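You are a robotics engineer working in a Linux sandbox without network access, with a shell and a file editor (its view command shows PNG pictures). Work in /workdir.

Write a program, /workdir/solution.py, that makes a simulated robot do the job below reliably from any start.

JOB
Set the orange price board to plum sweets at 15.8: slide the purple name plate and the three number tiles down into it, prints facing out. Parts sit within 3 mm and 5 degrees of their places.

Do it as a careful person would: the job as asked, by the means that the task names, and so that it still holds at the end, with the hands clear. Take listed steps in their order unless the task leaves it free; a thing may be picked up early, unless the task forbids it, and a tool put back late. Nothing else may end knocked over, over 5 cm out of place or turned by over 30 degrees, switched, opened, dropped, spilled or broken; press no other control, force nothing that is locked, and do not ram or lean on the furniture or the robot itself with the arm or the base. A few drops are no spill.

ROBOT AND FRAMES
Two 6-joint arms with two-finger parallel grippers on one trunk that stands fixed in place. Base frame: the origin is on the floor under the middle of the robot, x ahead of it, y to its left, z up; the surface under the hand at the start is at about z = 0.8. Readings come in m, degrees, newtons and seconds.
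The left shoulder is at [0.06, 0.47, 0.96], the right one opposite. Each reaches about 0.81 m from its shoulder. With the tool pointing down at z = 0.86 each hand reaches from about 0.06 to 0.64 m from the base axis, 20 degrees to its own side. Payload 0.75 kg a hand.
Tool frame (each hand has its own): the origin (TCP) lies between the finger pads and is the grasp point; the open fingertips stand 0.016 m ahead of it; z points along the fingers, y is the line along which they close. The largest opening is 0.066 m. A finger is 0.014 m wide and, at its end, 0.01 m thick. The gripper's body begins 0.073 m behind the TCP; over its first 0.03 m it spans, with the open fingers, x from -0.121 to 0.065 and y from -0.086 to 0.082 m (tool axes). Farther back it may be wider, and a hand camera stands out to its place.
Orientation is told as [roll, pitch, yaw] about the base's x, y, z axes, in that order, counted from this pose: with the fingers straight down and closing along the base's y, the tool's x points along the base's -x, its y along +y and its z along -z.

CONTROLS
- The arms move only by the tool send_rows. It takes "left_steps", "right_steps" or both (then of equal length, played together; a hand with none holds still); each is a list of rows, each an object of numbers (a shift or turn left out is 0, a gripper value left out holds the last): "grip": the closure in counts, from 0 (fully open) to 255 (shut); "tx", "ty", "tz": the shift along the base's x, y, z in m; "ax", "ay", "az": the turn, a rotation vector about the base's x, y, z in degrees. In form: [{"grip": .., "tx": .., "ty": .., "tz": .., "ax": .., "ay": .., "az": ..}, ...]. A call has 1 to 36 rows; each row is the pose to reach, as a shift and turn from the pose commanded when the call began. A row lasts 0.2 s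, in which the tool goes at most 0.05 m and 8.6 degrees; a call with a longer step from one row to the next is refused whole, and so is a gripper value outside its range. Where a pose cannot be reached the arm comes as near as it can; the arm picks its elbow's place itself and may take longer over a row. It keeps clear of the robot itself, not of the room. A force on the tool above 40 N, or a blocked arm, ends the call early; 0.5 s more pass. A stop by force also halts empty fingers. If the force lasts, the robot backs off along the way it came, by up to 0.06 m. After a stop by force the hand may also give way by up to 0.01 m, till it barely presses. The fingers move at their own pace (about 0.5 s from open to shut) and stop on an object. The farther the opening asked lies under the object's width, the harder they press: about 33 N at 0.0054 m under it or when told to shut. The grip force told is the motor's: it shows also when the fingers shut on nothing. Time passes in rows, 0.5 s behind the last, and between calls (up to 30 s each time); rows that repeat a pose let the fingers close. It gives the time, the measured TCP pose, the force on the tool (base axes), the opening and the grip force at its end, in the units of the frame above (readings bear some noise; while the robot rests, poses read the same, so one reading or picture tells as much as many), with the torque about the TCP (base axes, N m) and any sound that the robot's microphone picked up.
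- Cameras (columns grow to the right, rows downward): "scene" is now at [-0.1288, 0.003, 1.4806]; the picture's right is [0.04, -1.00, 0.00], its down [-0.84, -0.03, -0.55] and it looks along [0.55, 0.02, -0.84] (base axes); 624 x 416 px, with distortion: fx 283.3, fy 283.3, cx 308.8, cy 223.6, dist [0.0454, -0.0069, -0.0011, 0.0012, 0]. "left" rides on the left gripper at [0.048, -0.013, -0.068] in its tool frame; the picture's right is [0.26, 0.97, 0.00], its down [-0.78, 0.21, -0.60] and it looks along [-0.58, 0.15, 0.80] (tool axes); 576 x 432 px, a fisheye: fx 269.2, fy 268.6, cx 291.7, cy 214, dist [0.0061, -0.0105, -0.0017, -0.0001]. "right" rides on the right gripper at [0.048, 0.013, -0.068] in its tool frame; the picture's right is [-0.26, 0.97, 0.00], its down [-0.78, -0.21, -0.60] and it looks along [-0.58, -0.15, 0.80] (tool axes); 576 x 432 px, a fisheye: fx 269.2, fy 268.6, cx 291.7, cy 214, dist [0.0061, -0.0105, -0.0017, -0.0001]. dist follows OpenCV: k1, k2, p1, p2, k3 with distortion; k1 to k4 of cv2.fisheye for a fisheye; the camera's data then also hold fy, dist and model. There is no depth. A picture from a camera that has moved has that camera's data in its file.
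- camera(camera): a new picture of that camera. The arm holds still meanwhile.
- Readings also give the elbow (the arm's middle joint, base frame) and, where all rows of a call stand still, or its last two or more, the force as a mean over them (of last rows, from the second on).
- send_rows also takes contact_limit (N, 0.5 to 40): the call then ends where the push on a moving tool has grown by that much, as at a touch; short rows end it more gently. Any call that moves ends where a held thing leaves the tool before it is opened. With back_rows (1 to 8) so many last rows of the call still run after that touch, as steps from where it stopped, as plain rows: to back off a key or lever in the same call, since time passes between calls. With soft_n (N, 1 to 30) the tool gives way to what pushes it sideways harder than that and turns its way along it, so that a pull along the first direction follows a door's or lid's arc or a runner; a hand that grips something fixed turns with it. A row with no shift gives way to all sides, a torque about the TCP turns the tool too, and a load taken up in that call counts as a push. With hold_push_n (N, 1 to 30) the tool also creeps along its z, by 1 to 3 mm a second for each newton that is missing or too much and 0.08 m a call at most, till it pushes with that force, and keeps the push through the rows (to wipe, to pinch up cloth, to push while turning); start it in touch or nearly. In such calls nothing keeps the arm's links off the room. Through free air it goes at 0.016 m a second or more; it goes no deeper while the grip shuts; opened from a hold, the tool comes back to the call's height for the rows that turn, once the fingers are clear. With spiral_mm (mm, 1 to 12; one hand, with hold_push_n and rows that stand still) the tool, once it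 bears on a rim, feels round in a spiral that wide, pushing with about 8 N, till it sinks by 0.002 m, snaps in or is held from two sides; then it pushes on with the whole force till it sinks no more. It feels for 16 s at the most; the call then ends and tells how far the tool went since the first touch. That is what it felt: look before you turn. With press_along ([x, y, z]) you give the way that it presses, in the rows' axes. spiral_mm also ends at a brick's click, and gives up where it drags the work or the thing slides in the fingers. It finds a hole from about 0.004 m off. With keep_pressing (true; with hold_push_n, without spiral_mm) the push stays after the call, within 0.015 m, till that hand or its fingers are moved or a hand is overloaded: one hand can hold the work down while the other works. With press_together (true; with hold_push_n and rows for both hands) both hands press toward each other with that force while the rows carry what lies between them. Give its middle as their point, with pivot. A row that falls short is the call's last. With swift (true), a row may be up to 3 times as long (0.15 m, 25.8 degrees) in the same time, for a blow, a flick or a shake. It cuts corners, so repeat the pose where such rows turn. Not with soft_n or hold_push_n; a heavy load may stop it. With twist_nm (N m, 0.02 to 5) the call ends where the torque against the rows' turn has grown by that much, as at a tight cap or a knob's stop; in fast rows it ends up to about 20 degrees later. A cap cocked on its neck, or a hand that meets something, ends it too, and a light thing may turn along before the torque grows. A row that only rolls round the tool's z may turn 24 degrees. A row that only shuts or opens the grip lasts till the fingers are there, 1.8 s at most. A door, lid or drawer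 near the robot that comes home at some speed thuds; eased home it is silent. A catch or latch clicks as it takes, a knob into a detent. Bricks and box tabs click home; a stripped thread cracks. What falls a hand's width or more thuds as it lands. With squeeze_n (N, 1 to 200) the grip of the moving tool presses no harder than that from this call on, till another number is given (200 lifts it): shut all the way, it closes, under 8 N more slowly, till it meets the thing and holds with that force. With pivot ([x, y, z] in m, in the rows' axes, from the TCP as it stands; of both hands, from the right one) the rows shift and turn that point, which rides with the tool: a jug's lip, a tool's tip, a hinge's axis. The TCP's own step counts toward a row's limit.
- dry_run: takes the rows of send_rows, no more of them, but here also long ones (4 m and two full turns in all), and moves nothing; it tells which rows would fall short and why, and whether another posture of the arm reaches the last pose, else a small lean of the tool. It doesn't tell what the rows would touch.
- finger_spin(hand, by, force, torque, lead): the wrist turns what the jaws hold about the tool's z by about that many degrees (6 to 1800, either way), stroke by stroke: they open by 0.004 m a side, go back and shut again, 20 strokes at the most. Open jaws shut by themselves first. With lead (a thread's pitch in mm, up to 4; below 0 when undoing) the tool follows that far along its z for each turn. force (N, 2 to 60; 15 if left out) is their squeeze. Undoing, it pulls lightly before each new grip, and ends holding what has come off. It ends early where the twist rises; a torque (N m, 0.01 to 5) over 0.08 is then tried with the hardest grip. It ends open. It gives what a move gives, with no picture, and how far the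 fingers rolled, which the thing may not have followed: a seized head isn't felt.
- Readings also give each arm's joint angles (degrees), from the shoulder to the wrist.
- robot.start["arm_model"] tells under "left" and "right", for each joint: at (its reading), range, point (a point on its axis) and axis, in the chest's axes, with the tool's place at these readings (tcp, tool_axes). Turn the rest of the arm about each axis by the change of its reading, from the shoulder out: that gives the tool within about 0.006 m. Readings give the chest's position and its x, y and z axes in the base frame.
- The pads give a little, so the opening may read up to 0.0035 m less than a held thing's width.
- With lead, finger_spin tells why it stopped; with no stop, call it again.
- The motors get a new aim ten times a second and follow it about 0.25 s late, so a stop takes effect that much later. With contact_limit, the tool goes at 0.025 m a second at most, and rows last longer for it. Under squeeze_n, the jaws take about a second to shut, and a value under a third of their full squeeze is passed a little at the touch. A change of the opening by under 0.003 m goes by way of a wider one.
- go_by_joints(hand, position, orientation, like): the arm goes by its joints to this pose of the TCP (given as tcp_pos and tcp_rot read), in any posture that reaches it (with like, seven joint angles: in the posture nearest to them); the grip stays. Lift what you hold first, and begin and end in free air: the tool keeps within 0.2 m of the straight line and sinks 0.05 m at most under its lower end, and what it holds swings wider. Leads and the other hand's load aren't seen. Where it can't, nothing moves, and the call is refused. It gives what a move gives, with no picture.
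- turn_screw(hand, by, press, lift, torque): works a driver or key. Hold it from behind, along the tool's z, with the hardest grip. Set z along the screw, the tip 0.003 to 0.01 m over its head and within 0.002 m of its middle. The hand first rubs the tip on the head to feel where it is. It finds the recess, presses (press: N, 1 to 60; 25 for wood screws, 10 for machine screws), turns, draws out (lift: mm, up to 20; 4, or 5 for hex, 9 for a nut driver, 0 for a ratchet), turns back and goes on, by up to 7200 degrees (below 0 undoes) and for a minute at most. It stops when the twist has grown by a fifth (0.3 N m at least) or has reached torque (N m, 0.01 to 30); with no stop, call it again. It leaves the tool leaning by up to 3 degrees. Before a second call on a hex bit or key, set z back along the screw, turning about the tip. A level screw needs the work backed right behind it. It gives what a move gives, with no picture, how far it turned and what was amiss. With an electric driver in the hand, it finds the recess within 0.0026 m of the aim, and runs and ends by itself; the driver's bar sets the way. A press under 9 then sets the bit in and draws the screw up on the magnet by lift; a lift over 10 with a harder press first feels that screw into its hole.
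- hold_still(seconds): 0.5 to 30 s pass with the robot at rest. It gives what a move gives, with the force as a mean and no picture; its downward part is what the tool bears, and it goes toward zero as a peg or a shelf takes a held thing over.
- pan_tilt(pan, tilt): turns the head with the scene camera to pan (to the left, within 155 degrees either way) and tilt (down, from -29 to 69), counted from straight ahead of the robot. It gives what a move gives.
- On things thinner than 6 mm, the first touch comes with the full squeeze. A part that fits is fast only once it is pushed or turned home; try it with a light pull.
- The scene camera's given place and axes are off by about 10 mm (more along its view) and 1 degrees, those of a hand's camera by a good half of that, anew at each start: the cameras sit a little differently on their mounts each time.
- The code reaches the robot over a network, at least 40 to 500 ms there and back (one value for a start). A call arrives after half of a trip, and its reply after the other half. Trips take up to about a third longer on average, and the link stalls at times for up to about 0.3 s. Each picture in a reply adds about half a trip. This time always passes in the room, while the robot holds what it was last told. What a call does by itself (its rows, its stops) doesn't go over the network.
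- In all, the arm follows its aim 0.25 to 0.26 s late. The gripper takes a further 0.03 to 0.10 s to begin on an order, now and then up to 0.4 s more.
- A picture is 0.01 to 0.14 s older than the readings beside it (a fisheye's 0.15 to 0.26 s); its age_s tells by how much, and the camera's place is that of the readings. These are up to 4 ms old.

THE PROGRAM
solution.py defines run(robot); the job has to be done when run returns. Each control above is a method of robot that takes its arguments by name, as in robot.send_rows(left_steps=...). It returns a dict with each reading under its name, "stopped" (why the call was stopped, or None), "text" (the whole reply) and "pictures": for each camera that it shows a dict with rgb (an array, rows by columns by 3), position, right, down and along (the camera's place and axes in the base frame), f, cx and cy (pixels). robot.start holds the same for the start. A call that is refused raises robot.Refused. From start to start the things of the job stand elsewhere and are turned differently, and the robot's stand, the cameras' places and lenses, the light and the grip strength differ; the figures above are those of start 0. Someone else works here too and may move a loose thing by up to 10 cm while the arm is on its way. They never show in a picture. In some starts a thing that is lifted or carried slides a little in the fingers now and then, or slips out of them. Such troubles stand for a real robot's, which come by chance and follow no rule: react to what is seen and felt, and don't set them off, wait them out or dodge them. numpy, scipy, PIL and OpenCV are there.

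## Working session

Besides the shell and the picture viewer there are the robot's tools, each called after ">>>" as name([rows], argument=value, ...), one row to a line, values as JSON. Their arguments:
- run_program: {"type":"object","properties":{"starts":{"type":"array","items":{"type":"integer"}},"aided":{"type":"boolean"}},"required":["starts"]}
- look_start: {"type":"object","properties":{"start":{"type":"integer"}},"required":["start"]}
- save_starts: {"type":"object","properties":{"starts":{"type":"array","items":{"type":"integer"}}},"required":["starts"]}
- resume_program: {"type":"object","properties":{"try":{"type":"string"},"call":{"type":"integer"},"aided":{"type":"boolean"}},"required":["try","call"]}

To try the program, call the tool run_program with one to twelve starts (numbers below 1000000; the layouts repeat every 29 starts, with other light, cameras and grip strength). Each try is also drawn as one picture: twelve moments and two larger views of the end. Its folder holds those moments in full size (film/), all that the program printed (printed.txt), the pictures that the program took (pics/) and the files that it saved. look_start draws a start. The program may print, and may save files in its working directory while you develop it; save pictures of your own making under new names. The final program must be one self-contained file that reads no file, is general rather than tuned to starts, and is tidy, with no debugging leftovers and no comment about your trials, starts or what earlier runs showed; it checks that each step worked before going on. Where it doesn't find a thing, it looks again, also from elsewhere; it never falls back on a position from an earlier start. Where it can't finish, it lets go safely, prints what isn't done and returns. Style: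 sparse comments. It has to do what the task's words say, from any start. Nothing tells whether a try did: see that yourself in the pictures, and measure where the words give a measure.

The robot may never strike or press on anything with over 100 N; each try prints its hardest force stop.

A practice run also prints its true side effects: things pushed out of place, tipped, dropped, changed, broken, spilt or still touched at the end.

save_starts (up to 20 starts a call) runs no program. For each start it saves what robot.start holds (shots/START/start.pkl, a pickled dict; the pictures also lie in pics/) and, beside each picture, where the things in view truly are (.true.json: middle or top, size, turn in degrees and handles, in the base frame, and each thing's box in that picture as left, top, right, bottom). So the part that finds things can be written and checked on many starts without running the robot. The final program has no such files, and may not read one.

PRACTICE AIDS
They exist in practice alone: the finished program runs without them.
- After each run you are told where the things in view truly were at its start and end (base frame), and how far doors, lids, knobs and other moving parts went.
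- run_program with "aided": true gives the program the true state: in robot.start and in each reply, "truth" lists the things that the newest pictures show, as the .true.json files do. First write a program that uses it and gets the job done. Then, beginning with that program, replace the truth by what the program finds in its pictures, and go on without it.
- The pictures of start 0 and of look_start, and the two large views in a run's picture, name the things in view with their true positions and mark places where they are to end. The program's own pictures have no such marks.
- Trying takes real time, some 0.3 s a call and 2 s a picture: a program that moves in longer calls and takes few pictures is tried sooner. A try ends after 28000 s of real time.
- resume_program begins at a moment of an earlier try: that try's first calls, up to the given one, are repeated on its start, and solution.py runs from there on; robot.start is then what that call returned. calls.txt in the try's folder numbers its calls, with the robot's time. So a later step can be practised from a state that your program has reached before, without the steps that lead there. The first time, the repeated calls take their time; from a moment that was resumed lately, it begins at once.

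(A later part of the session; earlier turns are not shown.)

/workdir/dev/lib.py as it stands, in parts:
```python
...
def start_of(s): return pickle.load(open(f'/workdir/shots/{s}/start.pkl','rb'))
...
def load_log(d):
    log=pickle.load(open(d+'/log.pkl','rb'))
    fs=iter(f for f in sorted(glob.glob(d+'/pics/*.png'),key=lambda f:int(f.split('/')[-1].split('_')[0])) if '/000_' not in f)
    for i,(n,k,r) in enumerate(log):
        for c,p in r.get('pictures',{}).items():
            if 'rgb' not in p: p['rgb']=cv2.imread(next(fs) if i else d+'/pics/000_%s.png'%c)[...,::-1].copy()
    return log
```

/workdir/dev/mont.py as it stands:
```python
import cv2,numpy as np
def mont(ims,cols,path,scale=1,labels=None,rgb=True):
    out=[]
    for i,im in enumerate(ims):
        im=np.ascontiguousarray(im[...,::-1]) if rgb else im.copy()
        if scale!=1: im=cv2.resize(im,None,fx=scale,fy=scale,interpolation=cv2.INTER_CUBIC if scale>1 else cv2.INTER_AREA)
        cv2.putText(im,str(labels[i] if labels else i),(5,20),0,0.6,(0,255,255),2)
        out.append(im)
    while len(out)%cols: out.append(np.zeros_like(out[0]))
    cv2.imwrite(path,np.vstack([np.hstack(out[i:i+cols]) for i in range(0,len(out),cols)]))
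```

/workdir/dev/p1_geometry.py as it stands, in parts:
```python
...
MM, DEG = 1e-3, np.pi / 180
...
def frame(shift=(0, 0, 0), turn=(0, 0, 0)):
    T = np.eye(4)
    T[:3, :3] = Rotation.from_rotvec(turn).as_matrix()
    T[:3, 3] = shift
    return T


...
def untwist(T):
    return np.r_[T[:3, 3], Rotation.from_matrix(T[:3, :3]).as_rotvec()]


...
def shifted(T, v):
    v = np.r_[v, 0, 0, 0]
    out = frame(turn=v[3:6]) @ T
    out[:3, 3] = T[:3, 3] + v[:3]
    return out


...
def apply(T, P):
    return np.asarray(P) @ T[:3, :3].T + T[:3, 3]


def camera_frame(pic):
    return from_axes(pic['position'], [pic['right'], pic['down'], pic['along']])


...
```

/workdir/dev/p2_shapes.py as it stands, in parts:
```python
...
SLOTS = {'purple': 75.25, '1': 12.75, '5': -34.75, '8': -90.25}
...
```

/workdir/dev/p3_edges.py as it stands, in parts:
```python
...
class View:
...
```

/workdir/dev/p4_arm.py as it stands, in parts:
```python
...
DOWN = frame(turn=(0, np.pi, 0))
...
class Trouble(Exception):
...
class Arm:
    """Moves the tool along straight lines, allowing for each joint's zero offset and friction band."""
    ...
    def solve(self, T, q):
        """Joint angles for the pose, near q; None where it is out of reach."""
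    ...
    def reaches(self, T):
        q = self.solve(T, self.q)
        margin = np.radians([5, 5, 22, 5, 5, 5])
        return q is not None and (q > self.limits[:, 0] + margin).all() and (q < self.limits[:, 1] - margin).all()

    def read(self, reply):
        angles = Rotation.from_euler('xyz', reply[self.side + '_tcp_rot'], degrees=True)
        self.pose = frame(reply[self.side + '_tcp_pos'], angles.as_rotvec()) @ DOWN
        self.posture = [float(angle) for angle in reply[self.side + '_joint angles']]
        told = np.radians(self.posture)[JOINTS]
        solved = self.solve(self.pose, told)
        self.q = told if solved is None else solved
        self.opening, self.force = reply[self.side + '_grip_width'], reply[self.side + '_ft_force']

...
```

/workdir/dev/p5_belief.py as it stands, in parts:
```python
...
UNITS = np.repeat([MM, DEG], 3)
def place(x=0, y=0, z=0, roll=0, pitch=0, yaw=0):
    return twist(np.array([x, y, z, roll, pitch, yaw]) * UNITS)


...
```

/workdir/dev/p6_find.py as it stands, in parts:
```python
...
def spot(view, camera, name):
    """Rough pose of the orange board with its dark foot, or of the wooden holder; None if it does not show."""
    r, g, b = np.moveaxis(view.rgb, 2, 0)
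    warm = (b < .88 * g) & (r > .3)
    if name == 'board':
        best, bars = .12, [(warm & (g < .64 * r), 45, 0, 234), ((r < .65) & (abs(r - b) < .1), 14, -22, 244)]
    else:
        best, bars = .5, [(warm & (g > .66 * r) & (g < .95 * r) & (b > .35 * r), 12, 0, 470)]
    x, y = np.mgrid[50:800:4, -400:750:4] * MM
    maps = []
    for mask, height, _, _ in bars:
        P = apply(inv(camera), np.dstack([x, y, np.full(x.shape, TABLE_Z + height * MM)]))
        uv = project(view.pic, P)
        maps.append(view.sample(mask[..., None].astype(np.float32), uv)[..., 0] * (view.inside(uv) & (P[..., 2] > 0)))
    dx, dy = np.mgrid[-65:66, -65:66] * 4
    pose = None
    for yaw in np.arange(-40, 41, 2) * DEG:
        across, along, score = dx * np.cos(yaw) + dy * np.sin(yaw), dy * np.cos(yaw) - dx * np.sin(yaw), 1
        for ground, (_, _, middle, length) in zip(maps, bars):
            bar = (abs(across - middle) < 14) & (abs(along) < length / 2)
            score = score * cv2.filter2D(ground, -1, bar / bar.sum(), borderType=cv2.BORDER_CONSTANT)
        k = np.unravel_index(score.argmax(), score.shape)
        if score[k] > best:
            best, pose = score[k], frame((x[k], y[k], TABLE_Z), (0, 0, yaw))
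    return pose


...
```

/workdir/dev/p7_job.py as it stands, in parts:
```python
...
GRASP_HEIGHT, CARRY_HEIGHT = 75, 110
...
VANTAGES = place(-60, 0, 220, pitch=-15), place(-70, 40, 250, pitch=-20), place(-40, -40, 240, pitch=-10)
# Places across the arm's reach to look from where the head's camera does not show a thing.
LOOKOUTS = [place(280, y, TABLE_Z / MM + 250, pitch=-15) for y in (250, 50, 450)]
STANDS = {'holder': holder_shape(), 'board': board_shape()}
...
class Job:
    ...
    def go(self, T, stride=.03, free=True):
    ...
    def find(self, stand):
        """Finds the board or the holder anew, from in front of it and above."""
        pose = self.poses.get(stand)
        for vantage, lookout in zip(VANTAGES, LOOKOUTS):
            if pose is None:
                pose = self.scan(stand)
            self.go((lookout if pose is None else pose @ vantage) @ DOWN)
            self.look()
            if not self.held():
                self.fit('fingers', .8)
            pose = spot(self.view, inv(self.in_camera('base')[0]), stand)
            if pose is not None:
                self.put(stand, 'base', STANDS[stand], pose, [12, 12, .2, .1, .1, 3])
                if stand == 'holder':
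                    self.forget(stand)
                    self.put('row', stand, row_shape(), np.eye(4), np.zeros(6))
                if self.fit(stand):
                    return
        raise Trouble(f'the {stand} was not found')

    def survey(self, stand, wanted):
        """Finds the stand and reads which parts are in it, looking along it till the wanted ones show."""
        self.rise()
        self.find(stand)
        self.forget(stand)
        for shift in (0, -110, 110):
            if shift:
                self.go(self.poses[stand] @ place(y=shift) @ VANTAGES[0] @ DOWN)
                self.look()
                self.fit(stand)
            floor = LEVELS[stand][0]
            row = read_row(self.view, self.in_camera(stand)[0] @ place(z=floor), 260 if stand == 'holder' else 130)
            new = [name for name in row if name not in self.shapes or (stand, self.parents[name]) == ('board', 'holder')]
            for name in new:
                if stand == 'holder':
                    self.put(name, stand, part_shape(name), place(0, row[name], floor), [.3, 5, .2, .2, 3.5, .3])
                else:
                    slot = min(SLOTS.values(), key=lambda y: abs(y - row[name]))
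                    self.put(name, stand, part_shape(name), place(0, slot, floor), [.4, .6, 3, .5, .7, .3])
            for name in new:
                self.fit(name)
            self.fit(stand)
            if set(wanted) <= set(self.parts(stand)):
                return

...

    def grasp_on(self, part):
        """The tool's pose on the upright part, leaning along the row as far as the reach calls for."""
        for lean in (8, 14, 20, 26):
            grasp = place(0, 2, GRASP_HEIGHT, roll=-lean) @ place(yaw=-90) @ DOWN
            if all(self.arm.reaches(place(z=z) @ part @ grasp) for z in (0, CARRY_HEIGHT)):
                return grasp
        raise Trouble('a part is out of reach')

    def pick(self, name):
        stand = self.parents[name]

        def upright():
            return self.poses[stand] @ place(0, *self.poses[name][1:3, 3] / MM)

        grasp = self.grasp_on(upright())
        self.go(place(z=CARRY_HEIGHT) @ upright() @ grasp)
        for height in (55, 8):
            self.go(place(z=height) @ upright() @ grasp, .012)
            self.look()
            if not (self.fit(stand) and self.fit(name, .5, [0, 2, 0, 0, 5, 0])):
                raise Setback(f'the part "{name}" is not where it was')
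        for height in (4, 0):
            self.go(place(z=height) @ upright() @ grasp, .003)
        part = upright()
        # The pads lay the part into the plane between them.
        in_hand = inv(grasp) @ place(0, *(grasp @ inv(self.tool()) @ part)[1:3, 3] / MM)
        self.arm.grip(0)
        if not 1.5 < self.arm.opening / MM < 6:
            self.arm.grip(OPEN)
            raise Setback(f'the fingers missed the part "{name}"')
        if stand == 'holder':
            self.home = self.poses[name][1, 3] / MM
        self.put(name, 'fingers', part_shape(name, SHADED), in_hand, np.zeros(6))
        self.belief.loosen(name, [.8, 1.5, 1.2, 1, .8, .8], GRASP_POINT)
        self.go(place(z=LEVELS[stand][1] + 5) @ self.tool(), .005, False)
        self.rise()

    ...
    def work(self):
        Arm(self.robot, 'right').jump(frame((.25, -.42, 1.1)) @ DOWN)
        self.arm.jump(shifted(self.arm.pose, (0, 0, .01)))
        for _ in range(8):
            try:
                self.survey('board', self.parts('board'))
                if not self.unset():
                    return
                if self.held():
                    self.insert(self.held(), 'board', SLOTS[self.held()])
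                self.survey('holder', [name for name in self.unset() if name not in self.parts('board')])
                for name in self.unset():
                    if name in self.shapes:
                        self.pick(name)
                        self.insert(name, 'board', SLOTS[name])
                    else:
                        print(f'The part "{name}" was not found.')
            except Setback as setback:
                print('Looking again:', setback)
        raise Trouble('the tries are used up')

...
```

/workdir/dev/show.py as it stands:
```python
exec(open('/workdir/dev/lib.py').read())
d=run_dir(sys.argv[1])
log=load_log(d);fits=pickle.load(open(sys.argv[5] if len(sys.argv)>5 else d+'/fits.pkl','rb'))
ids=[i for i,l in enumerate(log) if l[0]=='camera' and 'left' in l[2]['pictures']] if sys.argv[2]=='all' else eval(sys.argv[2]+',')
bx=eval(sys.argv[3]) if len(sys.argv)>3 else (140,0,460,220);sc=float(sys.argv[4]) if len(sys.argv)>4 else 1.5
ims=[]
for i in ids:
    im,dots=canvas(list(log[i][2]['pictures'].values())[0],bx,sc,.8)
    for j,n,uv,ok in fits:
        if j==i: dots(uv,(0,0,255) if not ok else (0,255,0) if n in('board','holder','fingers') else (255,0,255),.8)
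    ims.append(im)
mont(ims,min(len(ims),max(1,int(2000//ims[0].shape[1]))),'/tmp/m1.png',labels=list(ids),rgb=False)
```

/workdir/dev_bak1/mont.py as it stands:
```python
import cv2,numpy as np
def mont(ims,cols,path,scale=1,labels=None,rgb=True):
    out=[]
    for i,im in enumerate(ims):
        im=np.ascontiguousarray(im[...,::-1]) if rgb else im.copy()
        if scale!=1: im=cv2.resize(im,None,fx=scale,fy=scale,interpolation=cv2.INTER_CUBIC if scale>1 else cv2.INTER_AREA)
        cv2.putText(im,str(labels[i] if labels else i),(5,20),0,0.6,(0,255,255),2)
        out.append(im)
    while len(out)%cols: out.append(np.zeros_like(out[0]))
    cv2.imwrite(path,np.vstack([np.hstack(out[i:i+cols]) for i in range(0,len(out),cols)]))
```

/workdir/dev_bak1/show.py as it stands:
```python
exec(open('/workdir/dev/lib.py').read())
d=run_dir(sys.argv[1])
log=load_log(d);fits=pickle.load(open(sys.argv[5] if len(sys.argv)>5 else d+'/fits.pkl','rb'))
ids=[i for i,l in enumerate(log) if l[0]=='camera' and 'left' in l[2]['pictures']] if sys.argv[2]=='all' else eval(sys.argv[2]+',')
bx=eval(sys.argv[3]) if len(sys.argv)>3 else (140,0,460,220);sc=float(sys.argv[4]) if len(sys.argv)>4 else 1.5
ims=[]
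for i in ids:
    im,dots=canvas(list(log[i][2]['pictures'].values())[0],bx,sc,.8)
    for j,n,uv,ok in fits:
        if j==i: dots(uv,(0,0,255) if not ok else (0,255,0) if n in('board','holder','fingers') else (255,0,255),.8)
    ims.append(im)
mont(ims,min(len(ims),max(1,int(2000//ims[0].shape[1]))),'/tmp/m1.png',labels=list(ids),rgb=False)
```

View /workdir/runs/021_start30/film.png

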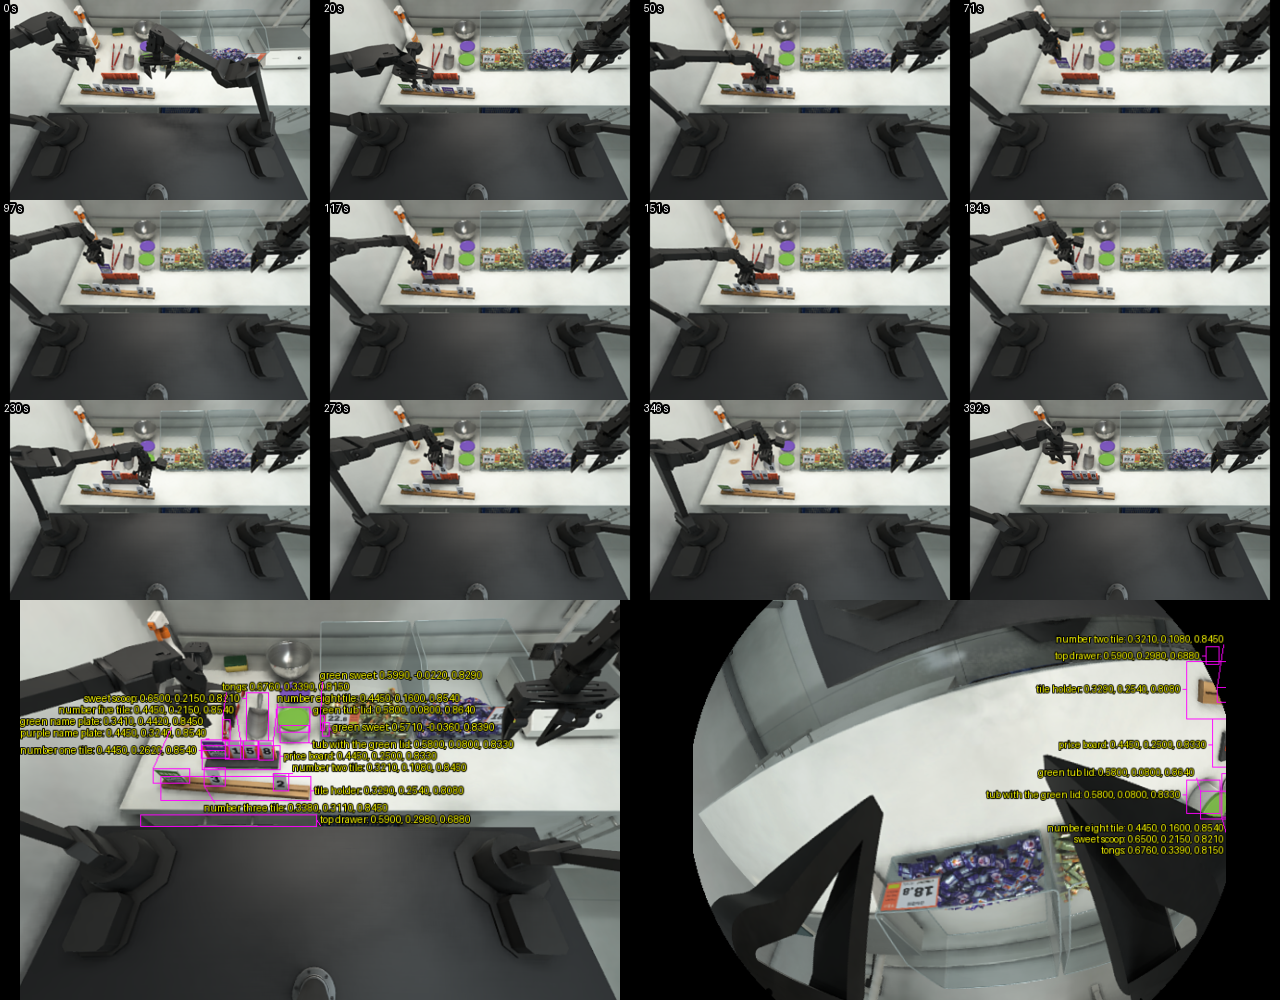

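```bash
cd /workdir; grep -E "^(14|15|16|17|18|19|20) " runs/021_start30/dbg.txt | cut -c1-170 | head -14; python3 dev/show.py 21_30 "8,15" "(0,0,576,432)" 1.5; cat dev/tspot.py | head -40
```

```text
14 go [242.1 252.2 1020.0] miss [2.2 0.4 4.6 -0.2 -0.4 0.5] F [3.5 -2.7 1.5] w 66.2
15 FIT fingers ok q 1.00 - n 116 v [-0.0 -0.0 0.0 -0.0 0.0 -0.0] chi 0.2 sd [0.1 0.1 0.2 0.2 0.2 0.1] pose [4.4 -5.4 93.0 31.0 25.3 -72.4] 
15 FIT holder ok q 0.94 - n 127 v [16.2 3.8 1.3 0.1 -0.2 -1.2] chi 1.4 sd [0.6 2.5 1.3 0.7 0.6 0.3] pose [326.8 255.2 800.0 0.0 0.0 -1.1] E [0.2 -0.1 0.1 -1.8 0.9 -0.0][-
15 FIT purple ok q 0.97 - n 36 v [-0.1 1.2 0.1 -0.2 -2.9 -0.1] chi 0.9 sd [0.8 0.8 1.6 0.6 0.4 0.4] pose [-0.0 -70.0 5.0 -0.0 -2.9 0.0] 
15 FIT green ok q 0.71 - n 50 v [0.5 -1.9 -1.2 -0.3 -3.0 -0.2] chi 1.1 sd [1.1 1.4 2.2 0.6 0.6 0.4] pose [-0.0 191.6 5.0 -0.0 -2.9 -0.1] 
15 FIT 1 ok q 1.00 - n 51 v [0.1 -0.1 -0.0 -0.2 3.8 -0.1] chi 1.2 sd [0.6 0.5 1.2 0.5 0.6 0.4] pose [0.0 0.9 5.0 -0.0 3.7 0.0] 
15 FIT 2 ok q 0.87 - n 38 v [0.3 -2.6 -0.5 0.1 3.8 0.1] chi 1.2 sd [0.8 0.8 1.4 0.4 0.7 0.4] pose [0.0 -145.6 5.0 -0.0 3.7 0.0] 
15 FIT 3 ok q 0.94 - n 48 v [0.2 0.6 -0.3 -0.1 3.7 -0.1] chi 1.1 sd [0.7 0.6 1.2 0.4 0.6 0.4] pose [0.0 60.0 5.0 -0.0 3.6 -0.0] 
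15 FIT 5 ok q 0.89 - n 37 v [0.3 -2.7 -0.3 0.1 3.5 0.1] chi 1.2 sd [0.8 1.2 1.5 0.4 0.7 0.3] pose [0.0 -203.9 5.0 0.0 3.5 0.1] 
15 FIT 8 ok q 0.81 - n 36 v [0.1 0.9 -0.2 -0.0 3.7 -0.1] chi 1.1 sd [0.7 0.8 1.3 0.4 0.6 0.3] pose [0.0 118.2 5.0 0.0 3.6 -0.0] 
15 FIT holder ok q 0.96 - n 159 v [-0.2 0.1 0.2 0.1 0.1 0.0] chi 0.5 sd [0.4 1.1 0.8 0.3 0.5 0.2] pose [328.4 258.4 800.0 -0.0 0.0 -1.1] E [0.3 -0.0 0.0 -1.9 1.1 0.1][-1.
16 go [327.0 189.6 990.0] miss [-3.9 0.6 -1.7 0.3 2.4 0.1] F [-4.9 3.6 -1.5] w 66.2
17 go [327.0 189.6 935.0] miss [-2.0 1.4 -0.8 0.2 0.4 -0.6] F [0.0 0.6 1.5] w 66.2
18 FIT holder ok q 0.98 - n 146 v [-5.8 -5.4 2.2 -1.6 0.7 -0.2] chi 1.5 sd [0.4 2.5 1.3 0.7 1.4 0.1] pose [329.2 258.4 800.0 -0.0 0.0 -1.3] E [0.3 0.2 -0.1 -2.4 0.8 0.2][
exec(open('/workdir/dev/lib.py').read())
import os
for s in sorted(map(int,os.listdir('/workdir/shots'))):
    st=start_of(s);T=truth_of(s);pic=st['pictures']['scene'];v=View(pic);o=[]
    for n,tn in (('board','price board'),('holder','tile holder')):
        p=spot(v,camera_frame(pic),n)
        t=T.get(tn)
        o.append('%s %s %.2f'%(n,None if p is None else ((untwist(p)/UNITS)[[0,1,5]]-([*np.array(t['centre'][:2])*1e3,0] if t else 0)).round(),spot.best))
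    print(s,*o)
d=run_dir('13_2');log=load_log(d)
for i,l in enumerate(log):
    if l[0]=='camera' and (i>157 or i<9):
        c,pic=list(l[2]['pictures'].items())[0];p=spot(View(pic),camera_frame(pic),'board');print(i,c,None if p is None else (untwist(p)/UNITS)[[0,1,5]],'%.2f'%spot.best)
```

View /tmp/m1.png

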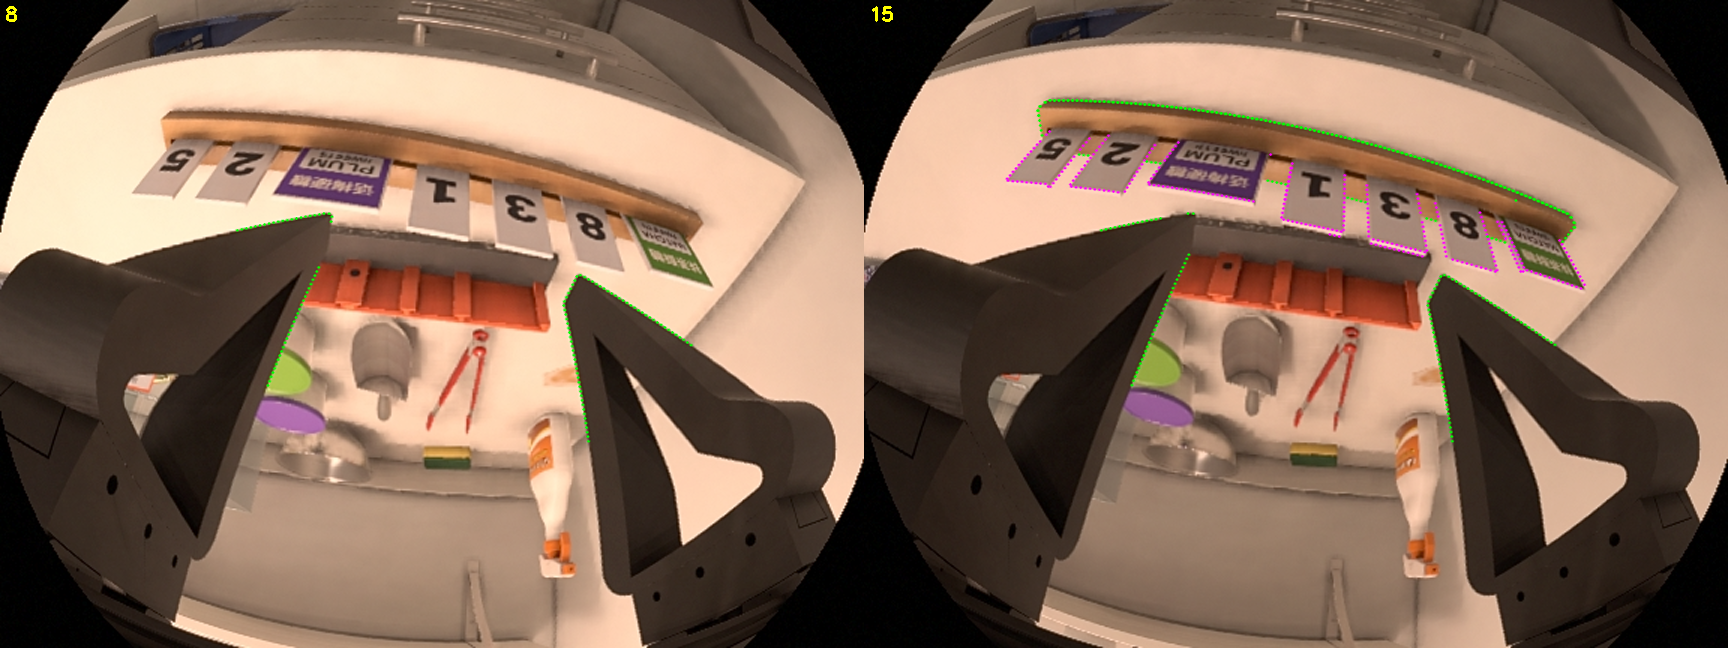

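```bash
cd /workdir; cat > /tmp/sp.py <<'E'
exec(open('/workdir/dev/lib.py').read())
src=open('/workdir/dev/p6_find.py').read().replace("    return pose\n","    spot.best=best\n    return pose\n").replace("best, bars = .5,","best, bars = .05,").replace("best, bars = .12,","best, bars = .01,")
exec(src)
for d in sorted(glob.glob('/workdir/runs/01[469]_start*')+glob.glob('/workdir/runs/02*_start*')):
    log=load_log(d);o=[]
    for i,n in ((3,'board'),(5,'board'),(6,'holder'),(8,'holder')):
        if log[i][0]!='camera': o.append('?');continue
        c,pic=list(log[i][2]['pictures'].items())[0];p=spot(View(pic),camera_frame(pic),n)
        o.append('%s %s %.2f'%(c[0],None if p is None else (untwist(p)/UNITS)[[0,1,5]].round(),spot.best))
    E=np.array([r['left_elbow'] for n,k,r in log if 'left_elbow' in r])
    print(d[-10:],*o,'elbow y %.3f'%E[:,1].max(),sep=' | ')
E
python3 /tmp/sp.py
```

```text
14_start10 | s [450. 240.   0.] 0.75 | l [438. 236.   6.] 0.96 | s [346. 168.  -2.] 0.87 | l [330. 128.   4.] 0.84 | elbow y 0.461
14_start11 | s [398. 380.   0.] 0.90 | l [398. 364.  -4.] 0.95 | s [298. 284.   2.] 0.92 | l [302. 256.  -2.] 0.91 | elbow y 0.523
14_start12 | s [394. 312.   0.] 0.99 | l [402. 304.  -4.] 0.96 | s [258. 208.   6.] 0.90 | l [270. 216.   4.] 0.90 | elbow y 0.499
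14_start13 | s [518. 244.   0.] 0.90 | l [498. 260.  -4.] 0.91 | s [402. 188.   0.] 0.90 | l [390. 216.  -2.] 0.84 | elbow y 0.451
014_start6 | s [442. 304.   0.] 0.98 | l [450. 316.  -2.] 0.91 | s [306. 240.  -6.] 0.94 | l [322. 272.  -8.] 0.85 | elbow y 0.498
014_start7 | s [454. 240.   0.] 0.94 | l [442. 244.   8.] 0.95 | s [342. 136.   0.] 0.90 | l [318. 132.   8.] 0.81 | elbow y 0.449
014_start8 | s [426. 300.  -2.] 0.96 | l [442. 316.   0.] 0.94 | s [274. 252.   0.] 0.87 | l [298. 276.   2.] 0.90 | elbow y 0.521
014_start9 | s [446. 240.  -2.] 1.00 | l [450. 264.  -2.] 0.96 | s [290. 188.   2.] 0.90 | l [306. 196.   2.] 0.88 | elbow y 0.479
16_start11 | s [398. 380.   0.] 0.90 | l [398. 360.  -4.] 0.96 | s [298. 284.   2.] 0.92 | l [302. 256.  -2.] 0.91 | elbow y 0.522
16_start13 | s [518. 244.   0.] 0.91 | l [498. 260.  -4.] 0.91 | s [402. 188.   0.] 0.90 | l [390. 216.  -2.] 0.84 | elbow y 0.451
16_start14 | s [454. 256.  -2.] 0.99 | l [458. 256.  -4.] 0.88 | s [310. 212.   4.] 0.93 | l [322. 224.   0.] 0.83 | elbow y 0.468
16_start15 | s [506. 256.   0.] 0.79 | l [498. 236.   4.] 0.93 | s [382. 164.  -6.] 0.97 | l [378. 128.  -2.] 0.85 | elbow y 0.435
16_start16 | s [454. 260.   0.] 0.98 | l [434. 244.   2.] 0.96 | s [318. 224.   8.] 0.96 | l [294. 220.  10.] 0.86 | elbow y 0.482
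16_start17 | s [386. 296.  -2.] 0.96 | l [398. 300.   2.] 0.98 | s [274. 200.   0.] 0.88 | l [274. 196.   2.] 0.85 | elbow y 0.483
16_start18 | s [462. 244.   0.] 0.99 | l [458. 264.  -4.] 0.93 | s [334. 164.  -6.] 0.93 | l [342. 180. -10.] 0.84 | elbow y 0.470
16_start19 | s [442. 260.  -2.] 0.97 | l [454. 260.   0.] 0.98 | s [314. 168.   8.] 0.90 | l [322. 160.  10.] 0.89 | elbow y 0.473
19_start14 | s [454. 256.  -4.] 0.98 | l [458. 256.  -4.] 0.88 | s [310. 212.   4.] 0.93 | l [318. 224.   0.] 0.84 | elbow y 0.478
9_start200 | s [494. 240.   0.] 0.99 | l [494. 252.  -2.] 0.96 | s [362. 164.  -2.] 0.93 | l [362. 164.  -4.] 0.87 | elbow y 0.445
9_start239 | s [426. 260.   0.] 0.95 | l [442. 248.   8.] 0.94 | s [314. 156.   0.] 0.94 | l [322. 132.   8.] 0.90 | elbow y 0.470
20_start22 | s [390. 308.  -2.] 0.97 | l [398. 296.   4.] 0.95 | s [266. 220.   2.] 0.89 | l [262. 208.   2.] 0.84 | elbow y 0.494
21_start23 | s [398. 296.  -2.] 0.98 | l [406. 304.   0.] 0.99 | s [278. 224.  -2.] 0.88 | l [282. 244.  -4.] 0.90 | elbow y 0.497
21_start24 | s [382. 252.  -2.] 0.99 | l [394. 248.   2.] 0.95 | s [234. 220.   0.] 0.89 | l [242. 216.   2.] 0.88 | elbow y 0.511
21_start25 | s [454. 248.  -2.] 0.99 | l [438. 256.  -2.] 0.91 | s [314. 228.   0.] 0.93 | l [302. 236.   0.] 0.83 | elbow y 0.485
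21_start27 | s [438. 244.  -2.] 0.96 | l [434. 256.   2.] 0.93 | s [310. 184.  -2.] 0.92 | l [302. 200.   0.] 0.82 | elbow y 0.475
21_start28 | s [550. 256.  -6.] 0.90 | l [538. 260.  -2.] 0.94 | s [426. 216.  -6.] 0.94 | l [414. 216.  -6.] 0.84 | elbow y 0.457
21_start29 | s [446. 248.   0.] 0.97 | l [434. 252.   0.] 0.96 | s [334. 196.   0.] 0.93 | l [318. 208.   0.] 0.89 | elbow y 0.474
21_start30 | s [422. 248.  -4.] 0.95 | l [434. 248.   6.] 0.87 | s [302. 248.  -4.] 0.89 | l [302. 236.   0.] 0.34 | elbow y 0.545
```

```bash
cd /workdir; cat > /tmp/wb.py <<'E'
exec(open('/workdir/dev/lib.py').read())
def old(rgb):
    flat = rgb[::4, ::4].reshape(-1, 3).astype(np.float32)
    pale = flat[(flat.sum(1) >= np.percentile(flat.sum(1), 80)) & (flat.min(1) > .75 * flat.max(1))]
    return np.median(pale, 0) if len(pale) else np.full(3,200.)
def new(rgb):
    flat = rgb[::4, ::4].reshape(-1, 3).astype(np.float32)
    return np.median(flat[flat.sum(1) >= np.percentile(flat.sum(1), 80)],0)
def new2(rgb):
    flat = rgb[::4, ::4].reshape(-1, 3).astype(np.float32)
    level=flat.mean(1);top=np.percentile(level,90)
    pale=flat[(flat.max(1)<250)&(level>.6*top)&(flat.min(1)>.55*flat.max(1))]
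    return np.median(pale/pale.mean(1,keepdims=True),0)*top
for d in sorted(glob.glob('/workdir/runs/01[469]_start*')+glob.glob('/workdir/runs/02*_start*')):
    fs=sorted(glob.glob(d+'/pics/*left.png'));ims=[cv2.imread(f)[...,::-1] for f in fs];o=[]
    for fn in (old,new,new2):
        W=np.array([fn(i) for i in ims]);c=W[:,[0,2]]/W[:,1:2]
        o.append('r %.2f-%.2f b %.2f-%.2f L %3d-%3d'%(c[:,0].min(),c[:,0].max(),c[:,1].min(),c[:,1].max(),W.mean(1).min(),W.mean(1).max()))
    print(d[-10:],*o,sep=' | ')
E
python3 /tmp/wb.py
```

```text
14_start10 | r 0.90-0.93 b 0.99-1.01 L 135-177 | r 0.90-0.94 b 0.99-1.01 L 135-177 | r 0.90-0.92 b 1.00-1.01 L 135-178
14_start11 | r 1.02-1.04 b 0.96-0.98 L 170-226 | r 1.02-1.05 b 0.96-0.98 L 170-226 | r 1.02-1.04 b 0.97-0.98 L 170-226
14_start12 | r 0.99-1.01 b 0.92-0.94 L 170-232 | r 0.99-1.01 b 0.92-0.94 L 169-232 | r 0.99-1.01 b 0.93-0.94 L 169-231
14_start13 | r 0.98-1.00 b 0.94-0.96 L 205-247 | r 0.98-1.00 b 0.94-0.96 L 205-247 | r 0.98-1.00 b 0.94-0.96 L 204-247
014_start6 | r 0.94-0.96 b 0.99-1.01 L 115-164 | r 0.94-0.97 b 0.99-1.01 L 115-164 | r 0.94-0.96 b 0.99-1.00 L 114-163
014_start7 | r 0.87-0.91 b 1.05-1.07 L 170-224 | r 0.87-0.91 b 1.05-1.07 L 170-224 | r 0.87-0.89 b 1.05-1.07 L 170-224
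014_start8 | r 0.91-0.93 b 1.03-1.04 L 162-212 | r 0.91-0.93 b 1.03-1.04 L 162-212 | r 0.91-0.93 b 1.03-1.04 L 162-212
014_start9 | r 0.99-1.00 b 1.00-1.02 L 185-254 | r 0.99-1.01 b 1.00-1.02 L 184-254 | r 0.98-1.00 b 1.02-1.02 L 183-254
16_start11 | r 1.02-1.04 b 0.96-0.98 L 175-219 | r 1.02-1.05 b 0.96-0.98 L 176-219 | r 1.02-1.04 b 0.97-0.98 L 175-218
16_start13 | r 0.99-1.01 b 0.94-0.96 L 197-246 | r 0.99-1.01 b 0.94-0.96 L 197-246 | r 0.98-1.00 b 0.94-0.96 L 197-246
16_start14 | r 1.00-1.00 b 1.00-1.00 L 255-255 | r 1.00-1.00 b 1.00-1.00 L 255-255 | r 0.93-0.98 b 0.98-1.02 L 254-255
16_start15 | r 0.93-0.95 b 0.99-1.01 L 168-227 | r 0.93-0.95 b 0.99-1.01 L 168-227 | r 0.93-0.94 b 0.99-1.00 L 168-227
16_start16 | r 0.98-1.00 b 0.93-0.95 L 175-232 | r 0.98-1.01 b 0.93-0.95 L 174-232 | r 0.98-1.00 b 0.94-0.95 L 173-231
16_start17 | r 0.90-0.91 b 1.00-1.02 L 169-240 | r 0.90-0.92 b 1.00-1.02 L 169-240 | r 0.90-0.91 b 1.00-1.01 L 169-239
16_start18 | r 1.00-1.02 b 0.97-0.99 L 190-248 | r 1.00-1.02 b 0.97-0.99 L 190-248 | r 1.00-1.01 b 0.97-0.98 L 190-248
16_start19 | r 0.95-0.97 b 0.99-1.01 L 180-237 | r 0.95-0.98 b 0.99-1.01 L 180-237 | r 0.95-0.97 b 0.99-1.01 L 180-237
19_start14 | r 1.00-1.00 b 1.00-1.00 L 255-255 | r 1.00-1.00 b 1.00-1.00 L 255-255 | r 0.93-0.98 b 0.98-1.01 L 254-255
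9_start200 | r 1.00-1.04 b 0.96-0.98 L 197-252 | r 1.00-1.04 b 0.96-0.98 L 197-252 | r 1.01-1.04 b 0.96-0.97 L 197-252
9_start239 | r 1.00-1.01 b 0.92-1.00 L 205-255 | r 1.00-1.01 b 0.92-1.00 L 205-255 | r 0.96-1.00 b 0.93-0.95 L 205-255
20_start22 | r 0.96-0.99 b 0.97-0.98 L 149-212 | r 0.96-0.99 b 0.97-0.98 L 149-212 | r 0.96-0.98 b 0.97-0.98 L 149-212
21_start23 | r 0.98-0.99 b 1.02-1.04 L 169-236 | r 0.98-0.99 b 1.02-1.04 L 169-236 | r 0.98-0.99 b 1.03-1.04 L 168-236
21_start24 | r 0.93-0.95 b 1.02-1.03 L 155-204 | r 0.93-0.95 b 1.01-1.03 L 155-204 | r 0.93-0.95 b 1.02-1.02 L 154-204
21_start25 | r 0.93-0.96 b 1.03-1.05 L 183-240 | r 0.93-0.98 b 1.03-1.05 L 183-240 | r 0.93-0.95 b 1.04-1.04 L 182-240
21_start27 | r 0.93-1.00 b 0.98-1.00 L 177-255 | r 0.93-1.00 b 0.98-1.00 L 176-255 | r 0.92-0.94 b 0.99-1.00 L 176-254
21_start28 | r 0.95-0.98 b 0.93-0.95 L 138-178 | r 0.95-0.98 b 0.93-0.95 L 138-178 | r 0.95-0.97 b 0.93-0.94 L 139-178
21_start29 | r 0.94-0.97 b 1.02-1.04 L 172-228 | r 0.94-0.97 b 1.02-1.04 L 172-228 | r 0.94-0.96 b 1.03-1.04 L 172-228
21_start30 | r 1.01-1.17 b 0.83-0.89 L 192-240 | r 1.03-1.31 b 0.81-0.85 L 184-237 | r 1.25-1.29 b 0.81-0.84 L 184-236
```

```bash
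cd /workdir; cat > dev/sub.py <<'E'
def sub(f,a,b,n=1):
    f='/workdir/dev/'+f;s=open(f).read(); assert s.count(a)>=1,(f,a); assert n==0 or s.count(a)==n,(f,a,s.count(a)); open(f,'w').write(s.replace(a,b))
E
python3 - <<'E'
exec(open('/workdir/dev/sub.py').read())
sub('p3_edges.py',"""        pale = flat[(flat.sum(1) >= np.percentile(flat.sum(1), 80)) & (flat.min(1) > .75 * flat.max(1))]
        self.rgb = rgb / (np.median(pale, 0) if len(pale) else 200)
""","""        # The counter gives the white: its level, and its tint from pixels that are not clipped.
        level = max(np.percentile(flat.mean(1), 90), 20)
        pale = flat[(flat.max(1) < 250) & (flat.mean(1) > .6 * level) & (flat.min(1) > .5 * flat.max(1))]
        balanced = rgb / level / (np.median(pale / pale.mean(1, keepdims=True), 0) if len(pale) else 1)
        self.rgb = np.where(rgb < 250, balanced, balanced.max(2, keepdims=True))
""")
sub('p4_arm.py',"""    def read(self, reply):
""","""    def tucked(self, T):
        \"\"\"The pose, moved away from the shoulder till the elbow no longer swings out toward a wall beside it.\"\"\"
        outward = (T[:3, 3] - self.points[1]) * [1, 1, 0]
        for _ in range(20):
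            q = self.solve(T, self.q)
            if q is None:
                break
            swing, lift = (frame(turn=self.axes[j] * (q[j] - self.rest[j])) for j in (0, 1))
            if apply(swing @ lift, self.points[2] - self.points[1])[1] * np.sign(self.points[1, 1]) < .025:
                break
            T = shifted(T, .01 * outward / np.linalg.norm(outward))
        return T

    def read(self, reply):
""")
f='p7_job.py'
sub(f,"self.go((lookout if pose is None else pose @ vantage) @ DOWN)","self.go(self.arm.tucked((lookout if pose is None else pose @ vantage) @ DOWN))")
sub(f,"self.go(self.poses[stand] @ place(y=shift) @ VANTAGES[0] @ DOWN)","self.go(self.arm.tucked(self.poses[stand] @ place(y=shift) @ VANTAGES[0] @ DOWN))")
sub(f,"for y in (250, 50, 450)","for y in (200, 50, 350)")
sub(f,"frame((.25, -.42, 1.1))","frame((.3, -.42, 1.1))")
sub(f,'''    def grasp_on(self, part):
        """The tool's pose on the upright part, leaning along the row as far as the reach calls for."""
        for lean in (8, 14, 20, 26):
            grasp = place(0, 2, GRASP_HEIGHT, roll=-lean) @ place(yaw=-90) @ DOWN
            if all(self.arm.reaches(place(z=z) @ part @ grasp) for z in (0, CARRY_HEIGHT)):
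                return grasp
        raise Trouble('a part is out of reach')
''','''    def grasp_for(self, *places):
        """The tool's pose on a part, leaning along the row as far as the reach to its places calls for."""
        for lean in (8, 11, 14, 17, 20, 23, 26):
            grasp = place(0, 2, GRASP_HEIGHT, roll=-lean) @ place(yaw=-90) @ DOWN
            if all(self.arm.reaches(place(z=z) @ part @ grasp) for part in places for z in (0, CARRY_HEIGHT)):
                break
        return grasp
''')
sub(f,"grasp = self.grasp_on(upright())","grasp = self.grasp_for(upright(), self.poses['board'] @ place(y=SLOTS[name]))")
E
cat > /tmp/re.py <<'E'
exec(open('/workdir/dev/lib.py').read())
class R: start=start_of(28)
arm=Arm(R,'left')
for bx,by in ((545,250),(560,240),(580,230),(500,250)):
  for name,y in SLOTS.items():
    o=[]
    for lean in (8,11,14,17,20,23,26):
        g=place(0, 2, GRASP_HEIGHT, roll=-lean) @ place(yaw=-90) @ DOWN
        q=arm.solve(place(bx,by+y,800+CARRY_HEIGHT)@g,arm.q);o.append('  -' if q is None else '%3d'%(q[2]/DEG))
    print(bx,by,name,*o)
def elb(T):
    q=arm.solve(T,arm.q);swing, lift = (frame(turn=arm.axes[j] * (q[j] - arm.rest[j])) for j in (0, 1))
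    return apply(swing @ lift, arm.points[2] - arm.points[1])+arm.points[1]
print(elb(arm.pose),R.start['left_elbow'])
for hx,hy in ((255,220),(300,250),(280,300),(330,160)):
  for V in (*VANTAGES,place(y=110)@VANTAGES[0],place(y=-110)@VANTAGES[0]):
    T=place(hx,hy,800)@V@DOWN;U=arm.tucked(T);print(hx,hy,T[:3,3]/MM,elb(T)/MM,'->',(U-T)[:3,3]/MM,elb(U)/MM)
for T in LOOKOUTS: print(arm.tucked(T@DOWN)[:3,3],arm.reaches(T@DOWN))
r=Arm(R,'right');q=r.solve(frame((.3, -.42, 1.1))@DOWN,r.q);print(q/DEG)
E
python3 /tmp/re.py
```

```text
Traceback (most recent call last):
  File "/tmp/re.py", line 1, in <module>
    exec(open('/workdir/dev/lib.py').read())
  File "<string>", line 1, in <module>
  File "/tmp/re.py", line 1, in <module>
    exec(open('/workdir/dev/lib.py').read())
  File "<string>", line 1, in <module>
AttributeError: module 're' has no attribute 'compile' (consider renaming '/tmp/re.py' since it has the same name as the standard library module named 're' and prevents importing that standard library module)
```

```bash
cd /workdir; mv /tmp/re.py /tmp/reach1.py; rm -rf /tmp/__pycache__; python3 /tmp/reach1.py; python3 /tmp/sp.py | awk -F'|' '{print $1,$2,$3,$4,$5}' | awk '{s="";for(i=1;i<=NF;i++) if($i ~ /^[01]\.[0-9][0-9]$/) s=s" "$i; printf "%s%s; ", $1, s}'
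```

```text
545 250 purple  62  63  65  66  67  68  69
545 250 1  54  56  58  60  62  63  65
545 250 5  45  48  50  53  55  57  60
545 250 8  22  30  35  40  43  47  50
560 240 purple  55  56  58  59  60  62  63
560 240 1  45  48  50  52  54  56  58
560 240 5  32  36  40  43  46  49  52
560 240 8   -   -   -  21  29  35  39
580 230 purple  43  45  47  49  51  52  54
580 230 1  28  32  36  39  42  45  47
580 230 5   -   -   -  23  29  34  38
580 230 8   -   -   -   -   -   -   -
500 250 purple  77  78  79  80  81  82  83
500 250 1  71  73  74  76  77  78  80
500 250 5  64  66  68  70  72  73  75
500 250 8  52  55  58  60  63  65  68
[0.14 0.46 1.26] [0.1366, 0.4561, 1.2583]
255 220 [ 195.  220. 1020.] [  49.91  500.46 1264.14] -> [ 4.75 -8.8   0.  ] [  52.94  490.91 1265.04]
255 220 [ 185.  260. 1050.] [  38.67  549.19 1254.61] -> [ 30.68 -51.56   0.  ] [  52.77  491.83 1264.97]
255 220 [ 215.  180. 1040.] [  65.93  455.84 1265.46] -> [0. 0. 0.] [  65.93  455.84 1265.46]
255 220 [ 195.  330. 1020.] [  -9.76  587.16 1233.69] -> [ 76.36 -79.18   0.  ] [  45.71  489.63 1264.87]
255 220 [ 195.  110. 1020.] [  76.49  399.12 1257.09] -> [0. 0. 0.] [  76.49  399.12 1257.09]
300 250 [ 240.  250. 1020.] [  39.31  505.51 1263.05] -> [ 12.66 -15.48   0.  ] [  49.25  488.   1265.11]
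300 250 [ 230.  290. 1050.] [  14.28  550.92 1251.33] -> [ 48.07 -50.89   0.  ] [  47.2   489.76 1264.92]
300 250 [ 260.  210. 1040.] [  65.14  461.97 1265.7 ] -> [0. 0. 0.] [  65.14  461.97 1265.7 ]
300 250 [ 240.  360. 1020.] [ -38.77  554.54 1236.76] -> [ 76.81 -46.91   0.  ] [  30.25  492.7  1263.53]
300 250 [ 240.  140. 1020.] [  81.02  416.12 1260.35] -> [0. 0. 0.] [  81.02  416.12 1260.35]
280 300 [ 220.  300. 1020.] [   8.36  551.02 1250.31] -> [ 47.98 -50.97   0.  ] [  45.68  490.26 1264.82]
280 300 [ 210.  340. 1050.] [ -17.89  593.85 1228.5 ] -> [ 90.69 -78.58   0.  ] [  42.04  491.72 1264.53]
280 300 [ 240.  260. 1040.] [  35.27  505.75 1262.72] -> [ 13.02 -15.19   0.  ] [  46.57  489.12 1264.94]
280 300 [ 220.  410. 1020.] [ -94.17  555.15 1209.94] -> [112.38 -42.09   0.  ] [  11.96  492.13 1261.21]
280 300 [ 220.  190. 1020.] [  61.82  465.44 1265.81] -> [0. 0. 0.] [  61.82  465.44 1265.81]
330 160 [ 270.  160. 1020.] [  83.71  423.68 1261.41] -> [0. 0. 0.] [  83.71  423.68 1261.41]
330 160 [ 260.  200. 1050.] [  60.8   468.46 1265.84] -> [0. 0. 0.] [  60.8   468.46 1265.84]
330 160 [ 290.  120. 1040.] [ 109.3   381.77 1248.71] -> [0. 0. 0.] [ 109.3   381.77 1248.71]
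330 160 [ 270.  270. 1020.] [  34.75  501.9  1263.11] -> [ 7.24 -6.9   0.  ] [  40.9   493.87 1264.3 ]
330 160 [ 270.   50. 1020.] [ 112.69  330.43 1227.07] -> [0. 0. 0.] [ 112.69  330.43 1227.07]
[0.28 0.2  1.05] True
[0.28 0.05 1.05] True
[0.32 0.33 1.05] True
[ 11.78 -21.05 103.69   0.01  97.4   11.73]
14_start10 0.75 0.96 0.88 0.84; 14_start11 0.90 0.95 0.92 0.91; 14_start12 0.99 0.97 0.91 0.90; 14_start13 0.90 0.92 0.91 0.83; 014_start6 0.98 0.91 0.93 0.85; 014_start7 0.94 0.94 0.90 0.81; 014_start8 0.96 0.94 0.88 0.90; 014_start9 1.00 0.96 0.92 0.89; 16_start11 0.90 0.96 0.92 0.91; 16_start13 0.90 0.91 0.91 0.83; 16_start14 0.99 0.86 0.93 0.84; 16_start15 0.78 0.93 0.96 0.85; 16_start16 0.98 0.96 0.96 0.86; 16_start17 0.96 0.98 0.88 0.85; 16_start18 0.99 0.93 0.93 0.84; 16_start19 0.97 0.98 0.90 0.89; 19_start14 0.98 0.86 0.93 0.84; 9_start200 0.99 0.96 0.93 0.87; 9_start239 0.95 0.94 0.94 0.87; 20_start22 0.97 0.96 0.89 0.84; 21_start23 0.98 0.99 0.88 0.90; 21_start24 0.99 0.95 0.90 0.88; 21_start25 0.99 0.91 0.93 0.83; 21_start27 0.96 0.93 0.91 0.82; 21_start28 0.90 0.94 0.94 0.84; 21_start29 0.96 0.96 0.93 0.89; 21_start30 0.95 0.89 0.88 0.82; 
```

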